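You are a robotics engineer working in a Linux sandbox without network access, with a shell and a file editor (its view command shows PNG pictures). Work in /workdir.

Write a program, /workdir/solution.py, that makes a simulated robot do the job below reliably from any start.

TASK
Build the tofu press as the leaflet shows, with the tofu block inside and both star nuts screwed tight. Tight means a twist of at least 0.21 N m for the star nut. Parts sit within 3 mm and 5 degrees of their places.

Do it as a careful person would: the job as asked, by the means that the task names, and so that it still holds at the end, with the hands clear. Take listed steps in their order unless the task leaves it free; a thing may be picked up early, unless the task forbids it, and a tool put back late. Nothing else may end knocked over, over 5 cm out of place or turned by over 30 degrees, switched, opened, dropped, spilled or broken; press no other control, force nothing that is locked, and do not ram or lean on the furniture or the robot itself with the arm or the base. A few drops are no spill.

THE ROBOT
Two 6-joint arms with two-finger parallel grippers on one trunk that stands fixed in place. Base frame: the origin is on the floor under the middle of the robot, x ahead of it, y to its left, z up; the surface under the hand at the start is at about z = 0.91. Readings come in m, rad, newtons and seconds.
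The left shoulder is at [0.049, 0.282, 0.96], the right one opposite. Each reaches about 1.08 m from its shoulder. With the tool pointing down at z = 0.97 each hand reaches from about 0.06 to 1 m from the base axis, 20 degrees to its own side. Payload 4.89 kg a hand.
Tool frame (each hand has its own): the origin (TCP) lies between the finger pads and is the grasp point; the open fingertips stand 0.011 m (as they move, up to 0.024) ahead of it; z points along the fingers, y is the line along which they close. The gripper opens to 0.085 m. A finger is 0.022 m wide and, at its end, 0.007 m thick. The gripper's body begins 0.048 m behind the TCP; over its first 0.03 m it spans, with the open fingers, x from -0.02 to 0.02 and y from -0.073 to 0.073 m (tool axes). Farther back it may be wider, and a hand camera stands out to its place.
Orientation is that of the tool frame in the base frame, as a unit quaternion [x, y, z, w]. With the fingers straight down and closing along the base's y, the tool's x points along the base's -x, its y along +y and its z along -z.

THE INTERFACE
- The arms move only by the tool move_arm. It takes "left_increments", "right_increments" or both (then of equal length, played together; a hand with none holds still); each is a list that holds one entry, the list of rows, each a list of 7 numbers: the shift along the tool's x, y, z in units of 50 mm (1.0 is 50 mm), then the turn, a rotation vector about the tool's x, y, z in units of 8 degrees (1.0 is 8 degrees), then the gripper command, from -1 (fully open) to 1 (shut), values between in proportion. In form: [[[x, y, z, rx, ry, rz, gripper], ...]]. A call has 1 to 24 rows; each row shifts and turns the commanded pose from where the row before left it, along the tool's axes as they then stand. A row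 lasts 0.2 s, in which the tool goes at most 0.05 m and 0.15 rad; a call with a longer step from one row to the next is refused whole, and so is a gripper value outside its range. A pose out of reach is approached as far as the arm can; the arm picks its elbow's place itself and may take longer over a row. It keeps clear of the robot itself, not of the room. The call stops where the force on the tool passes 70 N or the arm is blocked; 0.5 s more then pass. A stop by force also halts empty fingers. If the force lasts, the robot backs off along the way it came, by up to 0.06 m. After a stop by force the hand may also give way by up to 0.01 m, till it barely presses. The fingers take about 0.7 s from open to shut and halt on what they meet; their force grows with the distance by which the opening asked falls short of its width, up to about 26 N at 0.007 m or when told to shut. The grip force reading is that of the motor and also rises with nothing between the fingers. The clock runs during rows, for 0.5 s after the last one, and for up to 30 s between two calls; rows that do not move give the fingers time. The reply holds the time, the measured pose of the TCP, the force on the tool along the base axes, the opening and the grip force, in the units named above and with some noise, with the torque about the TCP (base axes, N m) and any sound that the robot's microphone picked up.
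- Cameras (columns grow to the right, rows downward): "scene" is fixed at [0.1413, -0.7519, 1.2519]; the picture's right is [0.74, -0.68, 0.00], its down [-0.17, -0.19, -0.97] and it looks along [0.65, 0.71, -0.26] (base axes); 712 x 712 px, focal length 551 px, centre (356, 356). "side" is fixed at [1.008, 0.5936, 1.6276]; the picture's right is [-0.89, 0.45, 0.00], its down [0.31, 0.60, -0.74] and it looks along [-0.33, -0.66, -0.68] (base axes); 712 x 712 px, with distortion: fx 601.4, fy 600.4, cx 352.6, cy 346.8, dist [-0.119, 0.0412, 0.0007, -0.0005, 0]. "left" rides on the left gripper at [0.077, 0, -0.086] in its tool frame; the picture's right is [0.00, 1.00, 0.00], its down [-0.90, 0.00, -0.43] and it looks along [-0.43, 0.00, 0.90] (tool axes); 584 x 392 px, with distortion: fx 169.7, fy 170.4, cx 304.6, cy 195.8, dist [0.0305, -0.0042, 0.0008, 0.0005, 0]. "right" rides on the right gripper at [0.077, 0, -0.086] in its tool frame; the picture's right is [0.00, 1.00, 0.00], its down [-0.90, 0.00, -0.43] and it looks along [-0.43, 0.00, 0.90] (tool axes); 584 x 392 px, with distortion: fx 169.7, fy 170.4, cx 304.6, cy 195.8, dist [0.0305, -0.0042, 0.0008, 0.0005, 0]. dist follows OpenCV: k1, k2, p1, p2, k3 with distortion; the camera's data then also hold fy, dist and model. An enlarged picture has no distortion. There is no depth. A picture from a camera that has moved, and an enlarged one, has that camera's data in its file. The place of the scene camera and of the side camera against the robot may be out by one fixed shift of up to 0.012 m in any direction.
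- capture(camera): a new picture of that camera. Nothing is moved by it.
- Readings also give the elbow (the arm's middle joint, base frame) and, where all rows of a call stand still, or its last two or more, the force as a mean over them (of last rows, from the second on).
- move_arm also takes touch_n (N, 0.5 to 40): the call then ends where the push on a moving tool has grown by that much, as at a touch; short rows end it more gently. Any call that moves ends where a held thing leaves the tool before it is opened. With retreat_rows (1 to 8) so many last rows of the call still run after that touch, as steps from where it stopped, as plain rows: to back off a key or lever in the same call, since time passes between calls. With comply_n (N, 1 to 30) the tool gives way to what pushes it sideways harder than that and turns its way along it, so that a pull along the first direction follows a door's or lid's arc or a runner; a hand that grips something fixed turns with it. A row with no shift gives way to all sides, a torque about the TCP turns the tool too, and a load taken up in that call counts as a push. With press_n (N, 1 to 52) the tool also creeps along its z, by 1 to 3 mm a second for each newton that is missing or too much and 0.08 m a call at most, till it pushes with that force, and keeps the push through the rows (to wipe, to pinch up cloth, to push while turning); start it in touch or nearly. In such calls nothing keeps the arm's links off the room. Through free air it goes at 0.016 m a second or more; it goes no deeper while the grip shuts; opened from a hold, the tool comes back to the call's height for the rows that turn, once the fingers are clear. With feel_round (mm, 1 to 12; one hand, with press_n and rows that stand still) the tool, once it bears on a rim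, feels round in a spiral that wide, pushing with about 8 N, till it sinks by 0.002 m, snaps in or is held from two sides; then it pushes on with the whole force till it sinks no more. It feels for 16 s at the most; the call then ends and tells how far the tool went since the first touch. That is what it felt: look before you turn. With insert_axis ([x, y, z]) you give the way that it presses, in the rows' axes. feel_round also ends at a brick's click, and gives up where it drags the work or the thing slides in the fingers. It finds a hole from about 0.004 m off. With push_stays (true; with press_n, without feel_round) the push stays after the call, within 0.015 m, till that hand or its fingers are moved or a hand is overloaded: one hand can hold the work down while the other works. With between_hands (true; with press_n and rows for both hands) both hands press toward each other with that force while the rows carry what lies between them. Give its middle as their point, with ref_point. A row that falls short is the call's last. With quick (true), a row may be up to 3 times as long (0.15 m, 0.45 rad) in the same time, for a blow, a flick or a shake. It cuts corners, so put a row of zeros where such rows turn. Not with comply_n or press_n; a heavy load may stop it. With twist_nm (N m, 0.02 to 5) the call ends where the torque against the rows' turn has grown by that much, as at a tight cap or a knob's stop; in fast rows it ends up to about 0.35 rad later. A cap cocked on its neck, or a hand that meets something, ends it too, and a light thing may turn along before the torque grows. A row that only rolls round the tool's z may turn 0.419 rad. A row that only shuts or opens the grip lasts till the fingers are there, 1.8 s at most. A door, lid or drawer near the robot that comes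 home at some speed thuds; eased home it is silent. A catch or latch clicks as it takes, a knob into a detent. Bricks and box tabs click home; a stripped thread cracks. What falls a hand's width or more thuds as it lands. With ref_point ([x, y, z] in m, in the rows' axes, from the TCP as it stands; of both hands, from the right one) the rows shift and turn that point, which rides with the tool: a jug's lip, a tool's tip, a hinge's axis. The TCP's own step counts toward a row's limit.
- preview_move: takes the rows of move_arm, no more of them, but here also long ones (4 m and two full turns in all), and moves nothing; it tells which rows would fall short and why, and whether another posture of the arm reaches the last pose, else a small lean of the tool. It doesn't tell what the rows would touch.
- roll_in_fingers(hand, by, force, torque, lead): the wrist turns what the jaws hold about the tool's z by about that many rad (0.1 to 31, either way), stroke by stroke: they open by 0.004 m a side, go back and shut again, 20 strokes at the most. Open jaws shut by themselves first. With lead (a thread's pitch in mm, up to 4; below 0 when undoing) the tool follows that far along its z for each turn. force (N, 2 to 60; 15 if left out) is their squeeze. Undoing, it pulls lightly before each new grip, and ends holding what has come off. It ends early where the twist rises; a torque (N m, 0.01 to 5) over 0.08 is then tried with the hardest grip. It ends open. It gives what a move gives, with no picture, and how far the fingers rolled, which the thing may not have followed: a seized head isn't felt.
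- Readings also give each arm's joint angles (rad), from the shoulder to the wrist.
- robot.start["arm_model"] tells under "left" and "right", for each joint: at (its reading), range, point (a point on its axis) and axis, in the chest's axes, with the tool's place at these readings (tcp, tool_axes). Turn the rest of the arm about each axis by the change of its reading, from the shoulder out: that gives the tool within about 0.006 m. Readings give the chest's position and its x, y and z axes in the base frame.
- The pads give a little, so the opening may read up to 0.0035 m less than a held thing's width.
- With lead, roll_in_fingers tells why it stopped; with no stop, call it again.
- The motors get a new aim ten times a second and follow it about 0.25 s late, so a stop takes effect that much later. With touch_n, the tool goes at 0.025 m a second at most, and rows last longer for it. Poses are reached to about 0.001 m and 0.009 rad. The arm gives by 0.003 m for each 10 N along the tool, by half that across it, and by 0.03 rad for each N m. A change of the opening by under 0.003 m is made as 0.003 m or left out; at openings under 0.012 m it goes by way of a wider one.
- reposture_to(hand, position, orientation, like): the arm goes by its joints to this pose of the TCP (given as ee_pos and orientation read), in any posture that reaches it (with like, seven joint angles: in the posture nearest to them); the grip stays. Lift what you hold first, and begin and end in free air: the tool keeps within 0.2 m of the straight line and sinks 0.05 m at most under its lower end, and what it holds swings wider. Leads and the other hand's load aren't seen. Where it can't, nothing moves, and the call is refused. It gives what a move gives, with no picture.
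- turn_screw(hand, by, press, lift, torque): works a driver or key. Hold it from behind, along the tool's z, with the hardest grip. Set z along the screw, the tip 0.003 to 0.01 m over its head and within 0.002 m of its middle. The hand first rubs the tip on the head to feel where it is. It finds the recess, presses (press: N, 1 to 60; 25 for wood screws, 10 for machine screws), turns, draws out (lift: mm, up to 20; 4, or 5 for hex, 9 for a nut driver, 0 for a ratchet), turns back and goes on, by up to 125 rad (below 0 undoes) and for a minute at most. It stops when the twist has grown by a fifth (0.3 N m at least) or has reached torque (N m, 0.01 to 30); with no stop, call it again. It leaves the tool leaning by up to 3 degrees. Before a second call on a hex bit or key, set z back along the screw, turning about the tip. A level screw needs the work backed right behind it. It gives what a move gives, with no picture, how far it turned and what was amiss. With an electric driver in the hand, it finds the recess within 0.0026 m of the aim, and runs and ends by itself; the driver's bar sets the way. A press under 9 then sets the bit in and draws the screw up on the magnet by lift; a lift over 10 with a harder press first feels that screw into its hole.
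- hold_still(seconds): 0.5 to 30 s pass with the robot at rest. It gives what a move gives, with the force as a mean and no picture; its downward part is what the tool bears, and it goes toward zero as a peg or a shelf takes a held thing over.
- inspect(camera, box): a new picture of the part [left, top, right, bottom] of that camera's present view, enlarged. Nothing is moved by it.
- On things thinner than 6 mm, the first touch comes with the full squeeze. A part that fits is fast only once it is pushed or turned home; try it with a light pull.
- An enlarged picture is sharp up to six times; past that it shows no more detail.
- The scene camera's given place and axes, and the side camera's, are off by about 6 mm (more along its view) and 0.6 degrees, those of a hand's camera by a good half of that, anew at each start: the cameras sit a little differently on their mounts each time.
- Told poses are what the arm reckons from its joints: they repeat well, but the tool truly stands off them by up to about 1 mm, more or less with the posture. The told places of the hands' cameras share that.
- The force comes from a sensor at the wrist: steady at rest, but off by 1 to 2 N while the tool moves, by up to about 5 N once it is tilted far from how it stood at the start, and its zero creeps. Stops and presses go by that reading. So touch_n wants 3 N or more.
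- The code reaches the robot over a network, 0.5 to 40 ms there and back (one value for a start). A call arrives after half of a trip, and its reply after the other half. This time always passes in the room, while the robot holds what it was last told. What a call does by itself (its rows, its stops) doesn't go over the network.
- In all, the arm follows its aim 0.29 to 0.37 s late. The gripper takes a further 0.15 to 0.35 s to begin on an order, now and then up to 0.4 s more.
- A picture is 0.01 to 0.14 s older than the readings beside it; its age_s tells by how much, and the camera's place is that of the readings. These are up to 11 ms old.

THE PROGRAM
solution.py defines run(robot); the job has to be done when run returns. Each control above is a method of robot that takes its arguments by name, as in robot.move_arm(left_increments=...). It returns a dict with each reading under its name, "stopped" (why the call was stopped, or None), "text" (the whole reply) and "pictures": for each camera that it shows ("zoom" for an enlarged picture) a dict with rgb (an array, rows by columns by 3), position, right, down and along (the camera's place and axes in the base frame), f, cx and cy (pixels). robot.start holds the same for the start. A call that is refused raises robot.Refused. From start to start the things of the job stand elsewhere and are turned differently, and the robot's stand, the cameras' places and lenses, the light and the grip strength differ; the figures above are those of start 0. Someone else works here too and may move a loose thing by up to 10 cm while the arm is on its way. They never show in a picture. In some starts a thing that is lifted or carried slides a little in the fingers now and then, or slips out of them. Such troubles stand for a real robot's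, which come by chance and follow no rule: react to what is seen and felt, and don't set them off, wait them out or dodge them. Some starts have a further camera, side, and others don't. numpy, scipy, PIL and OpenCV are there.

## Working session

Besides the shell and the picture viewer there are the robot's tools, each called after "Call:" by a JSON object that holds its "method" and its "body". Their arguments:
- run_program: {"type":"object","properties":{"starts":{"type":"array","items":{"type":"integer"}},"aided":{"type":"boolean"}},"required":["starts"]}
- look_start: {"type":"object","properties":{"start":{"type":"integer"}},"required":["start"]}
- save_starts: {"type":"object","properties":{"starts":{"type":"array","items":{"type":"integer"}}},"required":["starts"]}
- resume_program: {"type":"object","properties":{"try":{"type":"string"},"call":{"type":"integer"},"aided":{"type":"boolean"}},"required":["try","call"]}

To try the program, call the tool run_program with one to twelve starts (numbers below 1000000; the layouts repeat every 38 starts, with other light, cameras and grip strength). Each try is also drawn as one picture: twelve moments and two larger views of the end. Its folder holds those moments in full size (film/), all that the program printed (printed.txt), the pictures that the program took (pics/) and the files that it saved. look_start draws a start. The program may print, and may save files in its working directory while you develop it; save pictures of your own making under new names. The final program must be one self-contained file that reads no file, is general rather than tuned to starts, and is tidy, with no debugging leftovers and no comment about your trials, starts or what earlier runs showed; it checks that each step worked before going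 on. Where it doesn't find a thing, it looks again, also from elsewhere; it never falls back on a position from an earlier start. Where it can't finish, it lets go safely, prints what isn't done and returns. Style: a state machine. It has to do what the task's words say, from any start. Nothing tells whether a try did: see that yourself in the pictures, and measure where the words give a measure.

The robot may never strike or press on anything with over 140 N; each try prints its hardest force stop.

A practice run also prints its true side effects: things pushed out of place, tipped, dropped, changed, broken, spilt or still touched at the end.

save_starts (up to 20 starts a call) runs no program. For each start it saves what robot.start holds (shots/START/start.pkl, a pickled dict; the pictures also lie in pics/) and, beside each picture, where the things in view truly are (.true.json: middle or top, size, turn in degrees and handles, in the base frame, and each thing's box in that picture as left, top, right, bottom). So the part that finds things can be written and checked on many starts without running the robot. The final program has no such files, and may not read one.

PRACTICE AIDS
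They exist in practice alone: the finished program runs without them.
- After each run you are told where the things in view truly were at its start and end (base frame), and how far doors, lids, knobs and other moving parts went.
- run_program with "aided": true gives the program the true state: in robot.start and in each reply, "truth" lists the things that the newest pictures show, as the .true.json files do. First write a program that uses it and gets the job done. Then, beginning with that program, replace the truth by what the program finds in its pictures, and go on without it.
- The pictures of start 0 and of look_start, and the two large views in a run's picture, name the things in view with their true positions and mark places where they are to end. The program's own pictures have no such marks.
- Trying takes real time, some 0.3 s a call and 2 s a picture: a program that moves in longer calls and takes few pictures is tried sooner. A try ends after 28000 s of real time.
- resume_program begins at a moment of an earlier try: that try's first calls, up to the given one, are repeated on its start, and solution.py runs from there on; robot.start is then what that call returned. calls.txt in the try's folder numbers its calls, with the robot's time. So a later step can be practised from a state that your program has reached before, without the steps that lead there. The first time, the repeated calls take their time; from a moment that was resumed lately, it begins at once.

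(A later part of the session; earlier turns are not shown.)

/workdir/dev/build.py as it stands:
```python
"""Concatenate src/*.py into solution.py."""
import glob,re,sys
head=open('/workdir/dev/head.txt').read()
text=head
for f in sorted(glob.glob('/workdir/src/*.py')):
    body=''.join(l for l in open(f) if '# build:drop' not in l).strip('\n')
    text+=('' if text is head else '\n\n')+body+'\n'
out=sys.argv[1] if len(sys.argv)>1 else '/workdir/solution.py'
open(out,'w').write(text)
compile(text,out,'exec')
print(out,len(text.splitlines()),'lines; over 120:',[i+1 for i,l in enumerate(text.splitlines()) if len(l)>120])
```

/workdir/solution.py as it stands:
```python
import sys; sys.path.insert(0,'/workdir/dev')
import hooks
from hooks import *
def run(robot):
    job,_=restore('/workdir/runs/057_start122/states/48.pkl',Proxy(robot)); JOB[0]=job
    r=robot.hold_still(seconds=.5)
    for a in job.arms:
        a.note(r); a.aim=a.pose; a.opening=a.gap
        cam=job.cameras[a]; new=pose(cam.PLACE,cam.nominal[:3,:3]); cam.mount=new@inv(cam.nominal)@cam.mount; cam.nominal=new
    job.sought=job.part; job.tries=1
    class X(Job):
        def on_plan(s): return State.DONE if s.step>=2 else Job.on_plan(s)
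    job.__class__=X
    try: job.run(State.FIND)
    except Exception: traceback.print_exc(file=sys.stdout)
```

Call:
{"method": "resume_program", "body": {"try": "057_start122", "call": 42, "aided": true}}

```text
start 122: the program ran to its end; ended at 676 s after 139 calls; force stops 0; side effects: none; picture: runs/061_start122/film.png
truly, at the start (base frame, m): press base middle [0.797, 0.036, 0.967], turned -134.0 degrees; long mould board middle [0.965, 0.248, 0.943], turned -129.0 degrees; short mould board middle [0.897, 0.303, 0.94], turned -129.0 degrees; long mould board middle [0.999, 0.22, 0.943], turned -129.0 degrees; short mould board middle [0.931, 0.275, 0.94], turned -129.0 degrees; drain grid middle [0.574, -0.238, 0.914], turned -170.0 degrees; tofu block middle [0.592, -0.051, 0.931], turned -147.0 degrees; pressing lid middle [0.669, -0.143, 0.926], turned -64.0 degrees; press bar middle [0.714, 0.152, 0.917], turned -142.0 degrees; star nut middle [0.485, -0.156, 0.921], turned 38.0 degrees; star nut middle [0.475, -0.087, 0.921], turned 31.0 degrees; tofu dish middle [0.592, -0.051, 0.915], turned -147.0 degrees; trivet middle [0.742, -0.29, 0.919], turned -135.0 degrees
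truly, at the end (base frame, m): press base middle [0.797, 0.036, 0.967], turned -134.0 degrees; long mould board middle [0.822, 0.013, 0.952], turned -134.0 degrees; short mould board middle [0.891, 0.314, 0.94], turned -139.0 degrees; long mould board middle [0.772, 0.06, 0.952], turned 46.0 degrees; short mould board middle [0.919, 0.28, 0.94], turned -140.0 degrees; drain grid middle [0.574, -0.238, 0.914], turned -170.0 degrees; tofu block middle [0.592, -0.051, 0.931], turned -147.0 degrees; pressing lid middle [0.669, -0.143, 0.926], turned -64.0 degrees; press bar middle [0.714, 0.152, 0.917], turned -142.0 degrees; star nut middle [0.485, -0.156, 0.921], turned 38.0 degrees; star nut middle [0.475, -0.087, 0.921], turned 31.0 degrees; kitchen scale tare button middle [0.954, 0.043, 0.929], slid to -0.0 (shut 0.0, open 0.002); measuring jug middle [0.905, -0.127, 0.982], turned -105.0 degrees; tofu dish middle [0.592, -0.051, 0.915], turned -147.0 degrees; board rack middle [0.935, 0.265, 0.917], turned -140.0 degrees; kitchen scale middle [1.054, 0.021, 0.919], turned -135.0 degrees
truly, parts that move: kitchen scale tare button slides from 0 (shut) to 2 (open) mm: -0 at the start, -0 to -0 on the way, -0 at the end; dial turns from 0 (shut) to 355 (open) degrees: 0 at the start, 0 to 0 on the way, 0 at the end
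```

```bash
cd /workdir && python dev/build.py && python -c "import solution; print('ok')" && wc -l solution.py && cp solution.py keep/sol062.py && ls keep
```

```text
/workdir/solution.py 2191 lines; over 120: []
ok
2191 solution.py
sol043.py
sol053.py
sol057.py
sol062.py
```

Call:
{"method": "run_program", "body": {"starts": [130,131,132,133,134,135,136,137,138,139,140,141]}}

```text
start 130: the program ran to its end; ended at 716 s after 270 calls; force stops 0; side effects: none; picture: runs/062_start130/film.png
truly, at the start (base frame, m): press base middle [0.668, -0.013, 0.967], turned -134.0 degrees; long mould board middle [0.82, 0.195, 0.943], turned -145.0 degrees; short mould board middle [0.769, 0.266, 0.94], turned -145.0 degrees; long mould board middle [0.845, 0.159, 0.943], turned -145.0 degrees; short mould board middle [0.794, 0.23, 0.94], turned -145.0 degrees; drain grid middle [0.471, -0.246, 0.914], turned 60.0 degrees; tofu block middle [0.468, -0.106, 0.931], turned -139.0 degrees; pressing lid middle [0.554, -0.176, 0.926], turned 129.0 degrees; press bar middle [0.572, 0.109, 0.917], turned -135.0 degrees; star nut middle [0.351, -0.105, 0.921], turned -114.0 degrees; star nut middle [0.368, -0.194, 0.921], turned 169.0 degrees; tofu dish middle [0.468, -0.106, 0.915], turned -139.0 degrees; trivet middle [0.636, -0.325, 0.919], turned -135.0 degrees; measuring jug middle [0.799, -0.163, 0.982], turned -105.0 degrees
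truly, at the end (base frame, m): press base middle [0.668, -0.012, 0.967], turned -134.0 degrees; long mould board middle [0.643, 0.011, 0.952], turned -134.0 degrees; short mould board middle [0.632, -0.048, 0.955], turned 136.0 degrees; long mould board middle [0.692, -0.036, 0.952], turned -134.0 degrees; short mould board middle [0.702, 0.024, 0.955], turned 136.0 degrees; drain grid middle [0.667, -0.012, 0.934], turned 46.0 degrees; tofu block middle [0.667, -0.013, 0.955], turned -134.0 degrees; pressing lid middle [0.667, -0.012, 0.988], turned -134.0 degrees; press bar middle [0.667, -0.013, 1.011], turned -134.0 degrees; star nut middle [0.608, -0.074, 1.029], turned -54.0 degrees; star nut middle [0.727, 0.05, 1.029], turned -115.0 degrees
truly, parts that move: kitchen scale tare button slides from 0 (shut) to 2 (open) mm: -0 at the start, -0 to -0 on the way, -0 at the end
The press is built.

start 131: the program ran to its end; ended at 897 s after 344 calls; force stops 0; side effects: none; picture: runs/062_start131/film.png
truly, at the start (base frame, m): press base middle [0.725, -0.089, 0.967], turned -128.0 degrees; long mould board middle [0.892, 0.071, 0.943], turned -134.0 degrees; short mould board middle [0.828, 0.132, 0.94], turned -134.0 degrees; long mould board middle [0.923, 0.041, 0.943], turned -134.0 degrees; short mould board middle [0.86, 0.102, 0.94], turned -134.0 degrees; drain grid middle [0.5, -0.357, 0.914], turned 5.0 degrees; tofu block middle [0.47, -0.168, 0.931], turned -134.0 degrees; pressing lid middle [0.621, -0.218, 0.926], turned -32.0 degrees; press bar middle [0.616, -0.02, 0.917], turned -126.0 degrees; star nut middle [0.564, -0.284, 0.921], turned -16.0 degrees; star nut middle [0.387, -0.256, 0.921],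 turned -141.0 degrees; tofu dish middle [0.47, -0.168, 0.915], turned -134.0 degrees; trivet middle [0.672, -0.431, 0.919], turned -135.0 degrees; measuring jug middle [0.834, -0.269, 0.982], turned -105.0 degrees
truly, at the end (base frame, m): press base middle [0.724, -0.089, 0.967], turned -128.0 degrees; long mould board middle [0.696, -0.068, 0.952], turned -128.0 degrees; short mould board middle [0.692, -0.128, 0.955], turned 143.0 degrees; long mould board middle [0.75, -0.109, 0.952], turned -128.0 degrees; short mould board middle [0.754, -0.048, 0.955], turned 143.0 degrees; drain grid middle [0.723, -0.088, 0.934], turned 53.0 degrees; tofu block middle [0.723, -0.089, 0.955], turned -128.0 degrees; pressing lid middle [0.722, -0.089, 0.988], turned 53.0 degrees; press bar middle [0.724, -0.089, 1.011], turned -128.0 degrees; star nut middle [0.776, -0.021, 1.029], turned 63.0 degrees; star nut middle [0.671, -0.157, 1.029], turned -112.0 degrees
truly, parts that move: kitchen scale tare button slides from 0 (shut) to 2 (open) mm: -0 at the start, -0 to -0 on the way, -0 at the end
survey: not found: star nut
carry: stopped in row 15 (right hand): the held thing left the tool; the commanded pose is now the measured one
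The press is built.

start 132: the program ran to its end; ended at 745 s after 291 calls; force stops 0; side effects: none; picture: runs/062_start132/film.png
truly, at the start (base frame, m): press base middle [0.767, 0.056, 0.967], turned -132.0 degrees; long mould board middle [0.938, 0.243, 0.943], turned -109.0 degrees; short mould board middle [0.855, 0.271, 0.94], turned -109.0 degrees; long mould board middle [0.98, 0.229, 0.943], turned -109.0 degrees; short mould board middle [0.896, 0.257, 0.94], turned -109.0 degrees; drain grid middle [0.59, -0.243, 0.914], turned -144.0 degrees; tofu block middle [0.586, -0.051, 0.931], turned -143.0 degrees; pressing lid middle [0.668, -0.116, 0.926], turned -139.0 degrees; press bar middle [0.692, 0.117, 0.917], turned -136.0 degrees; star nut middle [0.492, -0.113, 0.921], turned -156.0 degrees; star nut middle [0.403, -0.105, 0.921], turned 81.0 degrees; tofu dish middle [0.586, -0.051, 0.915], turned -143.0 degrees
truly, at the end (base frame, m): press base middle [0.766, 0.057, 0.967], turned -131.0 degrees; long mould board middle [0.741, 0.079, 0.952], turned -131.0 degrees; short mould board middle [0.733, 0.019, 0.955], turned 139.0 degrees; long mould board middle [0.792, 0.034, 0.952], turned -131.0 degrees; short mould board middle [0.799, 0.095, 0.955], turned 139.0 degrees; drain grid middle [0.766, 0.057, 0.934], turned -130.0 degrees; tofu block middle [0.766, 0.056, 0.955], turned -131.0 degrees; pressing lid middle [0.766, 0.057, 0.988], turned -131.0 degrees; press bar middle [0.766, 0.056, 1.011], turned -131.0 degrees; star nut middle [0.823, 0.121, 1.029], turned -54.0 degrees; star nut middle [0.71, -0.008, 1.029], turned 125.0 degrees
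truly, parts that move: kitchen scale tare button slides from 0 (shut) to 2 (open) mm: -0 at the start, -0 to -0 on the way, -0 at the end
The press is built.

start 133: the program ran to its end; ended at 778 s after 290 calls; force stops 0; side effects: none; picture: runs/062_start133/film.png
truly, at the start (base frame, m): press base middle [0.745, 0.145, 0.967], turned -146.0 degrees; long mould board middle [0.902, 0.316, 0.943], turned -144.0 degrees; short mould board middle [0.851, 0.387, 0.94], turned -144.0 degrees; long mould board middle [0.928, 0.28, 0.943], turned -144.0 degrees; short mould board middle [0.876, 0.352, 0.94], turned -144.0 degrees; drain grid middle [0.525, -0.151, 0.914], turned -41.0 degrees; tofu block middle [0.538, 0.086, 0.931], turned -135.0 degrees; pressing lid middle [0.588, -0.028, 0.926], turned 127.0 degrees; press bar middle [0.662, 0.251, 0.917], turned -138.0 degrees; star nut middle [0.456, 0.033, 0.921], turned 8.0 degrees; star nut middle [0.477, -0.084, 0.921], turned 128.0 degrees; tofu dish middle [0.538, 0.086, 0.915], turned -135.0 degrees; board rack middle [0.889, 0.334, 0.916], turned -144.0 degrees
truly, at the end (base frame, m): press base middle [0.744, 0.145, 0.967], turned -146.0 degrees; long mould board middle [0.725, 0.173, 0.952], turned -145.0 degrees; short mould board middle [0.703, 0.116, 0.955], turned 124.0 degrees; long mould board middle [0.764, 0.117, 0.952], turned -145.0 degrees; short mould board middle [0.786, 0.174, 0.955], turned 124.0 degrees; drain grid middle [0.745, 0.145, 0.934], turned 34.0 degrees; tofu block middle [0.745, 0.145, 0.955], turned -145.0 degrees; pressing lid middle [0.745, 0.145, 0.988], turned -145.0 degrees; press bar middle [0.744, 0.145, 1.011], turned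 -146.0 degrees; star nut middle [0.673, 0.097, 1.029], turned 49.0 degrees; star nut middle [0.816, 0.193, 1.029], turned -128.0 degrees
truly, parts that move: kitchen scale tare button slides from 0 (shut) to 2 (open) mm: -0 at the start, -0 to -0 on the way, -0 at the end; dial turns from 0 (shut) to 355 (open) degrees: 0 at the start, 0 to 0 on the way, 0 at the end
fetch: stopped in row 4 (left hand): the held thing left the tool; the commanded pose is now the measured one
The press is built.

start 134: the program ran to its end; ended at 807 s after 317 calls; force stops 0; side effects: none; picture: runs/062_start134/film.png
truly, at the start (base frame, m): press base middle [0.759, -0.047, 0.967], turned -132.0 degrees; long mould board middle [0.932, 0.125, 0.943], turned -146.0 degrees; short mould board middle [0.883, 0.198, 0.94], turned -146.0 degrees; long mould board middle [0.957, 0.089, 0.943], turned -146.0 degrees; short mould board middle [0.907, 0.162, 0.94], turned -146.0 degrees; drain grid middle [0.546, -0.307, 0.914], turned -154.0 degrees; tofu block middle [0.542, -0.111, 0.931], turned -134.0 degrees; pressing lid middle [0.643, -0.209, 0.926], turned -15.0 degrees; press bar middle [0.683, 0.058, 0.917], turned -145.0 degrees; star nut middle [0.482, -0.234, 0.921], turned -127.0 degrees; star nut middle [0.394, -0.248, 0.921], turned 159.0 degrees; tofu dish middle [0.542, -0.111, 0.915], turned -134.0 degrees
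truly, at the end (base frame, m): press base middle [0.737, -0.037, 0.967], turned -132.0 degrees; long mould board middle [0.712, -0.014, 0.952], turned -132.0 degrees; short mould board middle [0.703, -0.074, 0.955], turned 138.0 degrees; long mould board middle [0.762, -0.06, 0.952], turned -132.0 degrees; short mould board middle [0.771, 0.001, 0.955], turned 138.0 degrees; drain grid middle [0.737, -0.037, 0.934], turned -132.0 degrees; tofu block middle [0.738, -0.037, 0.955], turned -132.0 degrees; pressing lid middle [0.739, -0.037, 0.988], turned 48.0 degrees; press bar middle [0.736, -0.036, 1.011], turned -133.0 degrees; star nut middle [0.795, 0.027, 1.029], turned -54.0 degrees; star nut middle [0.679, -0.1, 1.029], turned -111.0 degrees
truly, parts that move: kitchen scale tare button slides from 0 (shut) to 2 (open) mm: -0 at the start, -0 to -0 on the way, -0 at the end
The press is built.

start 135: the program ran to its end; ended at 729 s after 278 calls; force stops 0; side effects: none; picture: runs/062_start135/film.png
truly, at the start (base frame, m): press base middle [0.808, 0.113, 0.967], turned -133.0 degrees; long mould board middle [0.924, 0.285, 0.943], turned -135.0 degrees; short mould board middle [0.863, 0.348, 0.94], turned -135.0 degrees; long mould board middle [0.955, 0.254, 0.943], turned -135.0 degrees; short mould board middle [0.894, 0.316, 0.94], turned -135.0 degrees; drain grid middle [0.565, -0.117, 0.914], turned 154.0 degrees; tofu block middle [0.57, 0.057, 0.931], turned -134.0 degrees; pressing lid middle [0.664, -0.081, 0.926], turned 140.0 degrees; press bar middle [0.709, 0.203, 0.917], turned -145.0 degrees; star nut middle [0.696, 0.002, 0.921], turned 155.0 degrees; star nut middle [0.521, -0.036, 0.921],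 turned 145.0 degrees; tofu dish middle [0.57, 0.057, 0.915], turned -134.0 degrees
truly, at the end (base frame, m): press base middle [0.809, 0.114, 0.967], turned -134.0 degrees; long mould board middle [0.784, 0.137, 0.952], turned -134.0 degrees; short mould board middle [0.774, 0.077, 0.955], turned 137.0 degrees; long mould board middle [0.834, 0.091, 0.952], turned -134.0 degrees; short mould board middle [0.843, 0.151, 0.955], turned 137.0 degrees; drain grid middle [0.809, 0.114, 0.934], turned -134.0 degrees; tofu block middle [0.809, 0.113, 0.955], turned -134.0 degrees; pressing lid middle [0.809, 0.114, 0.988], turned -133.0 degrees; press bar middle [0.809, 0.114, 1.011], turned -133.0 degrees; star nut middle [0.869, 0.176, 1.029], turned -115.0 degrees; star nut middle [0.75, 0.051, 1.029], turned -179.0 degrees
truly, parts that move: kitchen scale tare button slides from 0 (shut) to 2 (open) mm: -0 at the start, -0 to -0 on the way, -0 at the end
The press is built.

start 136: the program ran to its end; ended at 753 s after 282 calls; force stops 0; side effects: none; picture: runs/062_start136/film.png
truly, at the start (base frame, m): press base middle [0.641, 0.021, 0.967], turned -139.0 degrees; long mould board middle [0.788, 0.193, 0.943], turned -127.0 degrees; short mould board middle [0.717, 0.245, 0.94], turned -127.0 degrees; long mould board middle [0.823, 0.167, 0.943], turned -127.0 degrees; short mould board middle [0.752, 0.219, 0.94], turned -127.0 degrees; drain grid middle [0.43, -0.235, 0.914], turned -78.0 degrees; tofu block middle [0.408, -0.024, 0.931], turned -135.0 degrees; pressing lid middle [0.467, -0.119, 0.926], turned 151.0 degrees; press bar middle [0.537, 0.137, 0.917], turned -135.0 degrees; star nut middle [0.331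, -0.102, 0.921], turned -58.0 degrees; star nut middle [0.374, -0.144, 0.921], turned 39.0 degrees; tofu dish middle [0.408, -0.024, 0.915], turned -135.0 degrees; trivet middle [0.601, -0.29, 0.919], turned -135.0 degrees; board rack middle [0.77, 0.206, 0.916], turned -127.0 degrees; measuring jug middle [0.764, -0.127, 0.982], turned -105.0 degrees; kitchen scale tare button middle [0.812, 0.043, 0.929], slid to -0.0 (shut 0.0, open 0.002)
truly, at the end (base frame, m): press base middle [0.641, 0.022, 0.967], turned -139.0 degrees; long mould board middle [0.619, 0.048, 0.952], turned -139.0 degrees; short mould board middle [0.603, -0.011, 0.955], turned 131.0 degrees; long mould board middle [0.663, -0.004, 0.952], turned -139.0 degrees; short mould board middle [0.679, 0.055, 0.955], turned 131.0 degrees; drain grid middle [0.641, 0.023, 0.934], turned -139.0 degrees; tofu block middle [0.641, 0.023, 0.955], turned -140.0 degrees; pressing lid middle [0.641, 0.023, 0.988], turned -139.0 degrees; press bar middle [0.641, 0.022, 1.011], turned -139.0 degrees; star nut middle [0.576, -0.035, 1.029], turned 0.0 degrees; star nut middle [0.706, 0.078, 1.029], turned 119.0 degrees
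truly, parts that move: kitchen scale tare button slides from 0 (shut) to 2 (open) mm: -0 at the start, -0 to -0 on the way, -0 at the end
fetch: the tofu gave way in the fingers
The press is built.

start 137: the program ran to its end; ended at 731 s after 286 calls; force stops 0; side effects: none; picture: runs/062_start137/film.png
truly, at the start (base frame, m): press base middle [0.668, 0.086, 0.967], turned -141.0 degrees; long mould board middle [0.8, 0.255, 0.943], turned -140.0 degrees; short mould board middle [0.744, 0.323, 0.94], turned -140.0 degrees; long mould board middle [0.828, 0.221, 0.943], turned -140.0 degrees; short mould board middle [0.772, 0.289, 0.94], turned -140.0 degrees; drain grid middle [0.452, -0.184, 0.914], turned -49.0 degrees; tofu block middle [0.452, 0.015, 0.931], turned -137.0 degrees; pressing lid middle [0.552, -0.055, 0.926], turned -118.0 degrees; press bar middle [0.578, 0.162, 0.917], turned -131.0 degrees; star nut middle [0.395, -0.066, 0.921], turned 58.0 degrees; star nut middle [0.467, -0.094, 0.921], turned -38.0 degrees; tofu dish middle [0.452, 0.015, 0.915], turned -137.0 degrees; trivet middle [0.636, -0.255, 0.919], turned -135.0 degrees; measuring jug middle [0.799, -0.092, 0.982], turned -105.0 degrees; board rack middle [0.786, 0.272, 0.916], turned -140.0 degrees
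truly, at the end (base frame, m): press base middle [0.668, 0.087, 0.967], turned -141.0 degrees; long mould board middle [0.647, 0.114, 0.952], turned -141.0 degrees; short mould board middle [0.629, 0.056, 0.955], turned 129.0 degrees; long mould board middle [0.689, 0.061, 0.952], turned -141.0 degrees; short mould board middle [0.707, 0.119, 0.955], turned 129.0 degrees; drain grid middle [0.669, 0.088, 0.934], turned 39.0 degrees; tofu block middle [0.67, 0.088, 0.955], turned -141.0 degrees; pressing lid middle [0.669, 0.088, 0.988], turned -141.0 degrees; press bar middle [0.669, 0.087, 1.011], turned -141.0 degrees; star nut middle [0.601, 0.033, 1.029], turned 118.0 degrees; star nut middle [0.735, 0.141, 1.029], turned 57.0 degrees
truly, parts that move: kitchen scale tare button slides from 0 (shut) to 2 (open) mm: -0 at the start, -0 to -0 on the way, -0 at the end
The press is built.

start 138: the program ran to its end; ended at 728 s after 277 calls; force stops 0; side effects: none; picture: runs/062_start138/film.png
truly, at the start (base frame, m): press base middle [0.738, 0.036, 0.967], turned -135.0 degrees; long mould board middle [0.912, 0.156, 0.943], turned -132.0 degrees; short mould board middle [0.846, 0.215, 0.94], turned -132.0 degrees; long mould board middle [0.944, 0.127, 0.943], turned -132.0 degrees; short mould board middle [0.879, 0.185, 0.94], turned -132.0 degrees; drain grid middle [0.521, -0.265, 0.914], turned 53.0 degrees; tofu block middle [0.524, -0.072, 0.931], turned -143.0 degrees; pressing lid middle [0.655, -0.148, 0.926], turned -151.0 degrees; press bar middle [0.658, 0.112, 0.917], turned -140.0 degrees; star nut middle [0.553, -0.179, 0.921], turned -3.0 degrees; star nut middle [0.441, -0.154, 0.921], turned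 179.0 degrees; tofu dish middle [0.524, -0.072, 0.915], turned -143.0 degrees
truly, at the end (base frame, m): press base middle [0.738, 0.037, 0.967], turned -135.0 degrees; long mould board middle [0.714, 0.061, 0.952], turned -135.0 degrees; short mould board middle [0.702, 0.002, 0.955], turned 135.0 degrees; long mould board middle [0.762, 0.013, 0.952], turned -135.0 degrees; short mould board middle [0.774, 0.073, 0.955], turned 135.0 degrees; drain grid middle [0.738, 0.037, 0.934], turned 43.0 degrees; tofu block middle [0.738, 0.037, 0.955], turned -136.0 degrees; pressing lid middle [0.738, 0.037, 0.988], turned -135.0 degrees; press bar middle [0.737, 0.037, 1.011], turned -135.0 degrees; star nut middle [0.799, 0.097, 1.029], turned 61.0 degrees; star nut middle [0.677, -0.024, 1.029], turned -118.0 degrees
truly, parts that move: kitchen scale tare button slides from 0 (shut) to 2 (open) mm: -0 at the start, -0 to -0 on the way, -0 at the end; dial turns from 0 (shut) to 355 (open) degrees: 0 at the start, 0 to 0 on the way, 0 at the end
The press is built.

start 139: the program ran to its end; ended at 804 s after 286 calls; force stops 0; side effects: none; picture: runs/062_start139/film.png
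truly, at the start (base frame, m): press base middle [0.648, 0.053, 0.967], turned -141.0 degrees; long mould board middle [0.786, 0.23, 0.943], turned -130.0 degrees; short mould board middle [0.718, 0.287, 0.94], turned -130.0 degrees; long mould board middle [0.819, 0.202, 0.943], turned -130.0 degrees; short mould board middle [0.752, 0.258, 0.94], turned -130.0 degrees; drain grid middle [0.403, -0.172, 0.914], turned -126.0 degrees; tofu block middle [0.43, -0.006, 0.931], turned -141.0 degrees; pressing lid middle [0.504, -0.116, 0.926], turned -56.0 degrees; press bar middle [0.544, 0.133, 0.917], turned -134.0 degrees; star nut middle [0.372, -0.096, 0.921], turned -119.0 degrees; star nut middle [0.458, -0.258, 0.921], turned 146.0 degrees; tofu dish middle [0.43, -0.006, 0.915], turned -141.0 degrees; trivet middle [0.601, -0.29, 0.919], turned -135.0 degrees; measuring jug middle [0.764, -0.127, 0.982], turned -105.0 degrees; board rack middle [0.769, 0.244, 0.916], turned -130.0 degrees; kitchen scale tare button middle [0.812, 0.043, 0.929], slid to -0.0 (shut 0.0, open 0.002)
truly, at the end (base frame, m): press base middle [0.647, 0.054, 0.967], turned -141.0 degrees; long mould board middle [0.626, 0.081, 0.952], turned -141.0 degrees; short mould board middle [0.608, 0.023, 0.955], turned 129.0 degrees; long mould board middle [0.669, 0.028, 0.952], turned -141.0 degrees; short mould board middle [0.686, 0.087, 0.955], turned 129.0 degrees; drain grid middle [0.647, 0.055, 0.934], turned -141.0 degrees; tofu block middle [0.647, 0.054, 0.955], turned -141.0 degrees; pressing lid middle [0.647, 0.054, 0.988], turned 40.0 degrees; press bar middle [0.647, 0.055, 1.011], turned -141.0 degrees; star nut middle [0.581, 0.0, 1.029], turned -61.0 degrees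; star nut middle [0.714, 0.109, 1.029], turned -121.0 degrees
truly, parts that move: kitchen scale tare button slides from 0 (shut) to 2 (open) mm: -0 at the start, -0 to -0 on the way, -0 at the end
carry: stopped in row 16 (left hand): the held thing left the tool; the commanded pose is now the measured one
The press is built.

start 140: the program ran to its end; ended at 728 s after 277 calls; force stops 0; side effects: none; picture: runs/062_start140/film.png
truly, at the start (base frame, m): press base middle [0.74, 0.013, 0.967], turned -138.0 degrees; long mould board middle [0.908, 0.202, 0.943], turned -150.0 degrees; short mould board middle [0.864, 0.278, 0.94], turned -150.0 degrees; long mould board middle [0.93, 0.164, 0.943], turned -150.0 degrees; short mould board middle [0.886, 0.24, 0.94], turned -150.0 degrees; drain grid middle [0.54, -0.206, 0.914], turned 67.0 degrees; tofu block middle [0.533, -0.04, 0.931], turned -129.0 degrees; pressing lid middle [0.626, -0.096, 0.926], turned 136.0 degrees; press bar middle [0.671, 0.122, 0.917], turned -129.0 degrees; star nut middle [0.412, -0.108, 0.921], turned -56.0 degrees; star nut middle [0.465, -0.17, 0.921], turned -143.0 degrees; tofu dish middle [0.533, -0.04, 0.915], turned -129.0 degrees; trivet middle [0.707, -0.325, 0.919], turned -135.0 degrees
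truly, at the end (base frame, m): press base middle [0.74, 0.014, 0.967], turned -138.0 degrees; long mould board middle [0.716, 0.039, 0.952], turned -138.0 degrees; short mould board middle [0.702, -0.02, 0.955], turned 132.0 degrees; long mould board middle [0.762, -0.011, 0.952], turned -138.0 degrees; short mould board middle [0.777, 0.048, 0.955], turned 132.0 degrees; drain grid middle [0.74, 0.014, 0.934], turned 42.0 degrees; tofu block middle [0.74, 0.013, 0.955], turned -138.0 degrees; pressing lid middle [0.739, 0.013, 0.988], turned -137.0 degrees; press bar middle [0.74, 0.015, 1.011], turned -138.0 degrees; star nut middle [0.676, -0.044, 1.029], turned 1.0 degrees; star nut middle [0.803, 0.072, 1.029], turned -61.0 degrees
truly, parts that move: kitchen scale tare button slides from 0 (shut) to 2 (open) mm: -0 at the start, -0 to -0 on the way, -0 at the end
The press is built.

start 141: the program ran to its end; ended at 709 s after 276 calls; force stops 0; side effects: none; picture: runs/062_start141/film.png
truly, at the start (base frame, m): press base middle [0.673, 0.019, 0.967], turned -139.0 degrees; long mould board middle [0.838, 0.207, 0.943], turned -130.0 degrees; short mould board middle [0.771, 0.264, 0.94], turned -130.0 degrees; long mould board middle [0.872, 0.179, 0.943], turned -130.0 degrees; short mould board middle [0.805, 0.236, 0.94], turned -130.0 degrees; drain grid middle [0.492, -0.258, 0.914], turned -135.0 degrees; tofu block middle [0.456, -0.05, 0.931], turned -139.0 degrees; pressing lid middle [0.565, -0.151, 0.926], turned -12.0 degrees; press bar middle [0.566, 0.094, 0.917], turned -140.0 degrees; star nut middle [0.373, -0.12, 0.921], turned -160.0 degrees; star nut middle [0.424, -0.182, 0.921], turned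 42.0 degrees; tofu dish middle [0.456, -0.05, 0.915], turned -139.0 degrees; board rack middle [0.821, 0.221, 0.916], turned -130.0 degrees; trivet middle [0.636, -0.325, 0.919], turned -135.0 degrees; measuring jug middle [0.799, -0.163, 0.982], turned -105.0 degrees
truly, at the end (base frame, m): press base middle [0.671, 0.021, 0.967], turned -139.0 degrees; long mould board middle [0.648, 0.047, 0.952], turned -139.0 degrees; short mould board middle [0.633, -0.012, 0.955], turned 132.0 degrees; long mould board middle [0.694, -0.004, 0.952], turned -139.0 degrees; short mould board middle [0.709, 0.055, 0.955], turned 132.0 degrees; drain grid middle [0.671, 0.021, 0.934], turned -139.0 degrees; tofu block middle [0.67, 0.021, 0.955], turned -139.0 degrees; pressing lid middle [0.671, 0.021, 0.988], turned 42.0 degrees; press bar middle [0.671, 0.022, 1.011], turned -139.0 degrees; star nut middle [0.607, -0.036, 1.029], turned -123.0 degrees; star nut middle [0.736, 0.078, 1.029], turned 118.0 degrees
truly, parts that move: kitchen scale tare button slides from 0 (shut) to 2 (open) mm: -0 at the start, -0 to -0 on the way, -0 at the end
The press is built.
```

```bash
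cd /workdir && ls runs/062_start134 && cat dev/lg.sh && grep -n "tight\|SNUG\|TIGHT\|gave way" solution.py | head -40; head -c 1200 runs/062_start134/calls.txt
```

```text
calls.txt
film
film.png
pics
printed.txt
solution.py
#!/bin/bash
# lg.sh RUN FROM TO : log between two call numbers, without scan/align noise
awk -F'[][]' -v a=$2 -v b=$3 '$2>=a && $2<=b' /workdir/runs/$1*/log.txt | grep -v " scan \| align \| calibrate \| refine \| best_of " | sed 's/; the commanded pose.*{}/ /; s/  */ /g' | cut -c1-${4:-190}
1641:State = enum.Enum("State", "SURVEY PLAN PULL FETCH CARRY INSERT ENGAGE SCREW TIGHTEN CHECK "
1647:SNUG, TIGHT = 0.13, 0.42
1801:            raise Trouble("the tofu gave way in the fingers")
2026:            if self.arm.call("roll_in_fingers", by=31, lead=1.25, torque=SNUG):
2027:                return State.TIGHTEN
2030:    def on_tighten(self):
2038:            if arm.read("wrist_torque")[2] - rest > TIGHT:
2041:        raise Trouble("the nut does not get tight")
1 4.1 s move_arm
2 7.6 s move_arm
3 7.6 s inspect
4 11.0 s move_arm
5 11.0 s inspect
6 15.5 s move_arm
7 15.5 s inspect
8 21.0 s move_arm
9 23.5 s move_arm
10 23.5 s inspect
11 30.7 s move_arm
12 30.8 s inspect
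13 47.1 s move_arm
14 47.1 s inspect
15 62.8 s move_arm
16 68.0 s move_arm
17 68.0 s inspect
18 72.5 s move_arm
19 72.5 s inspect
20 78.0 s move_arm
21 80.5 s move_arm
22 80.5 s inspect
23 89.3 s move_arm
24 92.5 s move_arm
25 92.6 s inspect
26 93.7 s move_arm
27 96.2 s move_arm
28 97.4 s move_arm
29 101.3 s move_arm
30 102.5 s move_arm
31 104.6 s move_arm
32 104.6 s inspect
33 113.5 s move_arm
34 113.5 s inspect
35 114.7 s move_arm
36 114.7 s inspect
37 115.9 s move_arm
38 118.3 s move_arm
39 119.8 s move_arm
40 123.6 s move_arm
41 124.9 s move_arm
42 126.9 s move_arm
43 127.0 s inspect
44 130.7 s move_arm
45 130.7 s inspect
46 131.9 s move_arm
47 134.8 s move_arm
48 136.2 s move_arm
49 137.9 s move_arm
50 139.3 s move_arm
51 143.4 s move_arm
52 143.4 s inspect
53 143.4 s inspect
54 147.2 s move_arm
55 148.8 s move_arm
56 148.8 s inspect
57 148.8 s inspect
58 150.4 s move_arm
59 151.4 s move_arm
60 152.5 s move_arm
61 154.9 s move_arm
62 154.9 s inspect
63 154.9 s inspect
6
```

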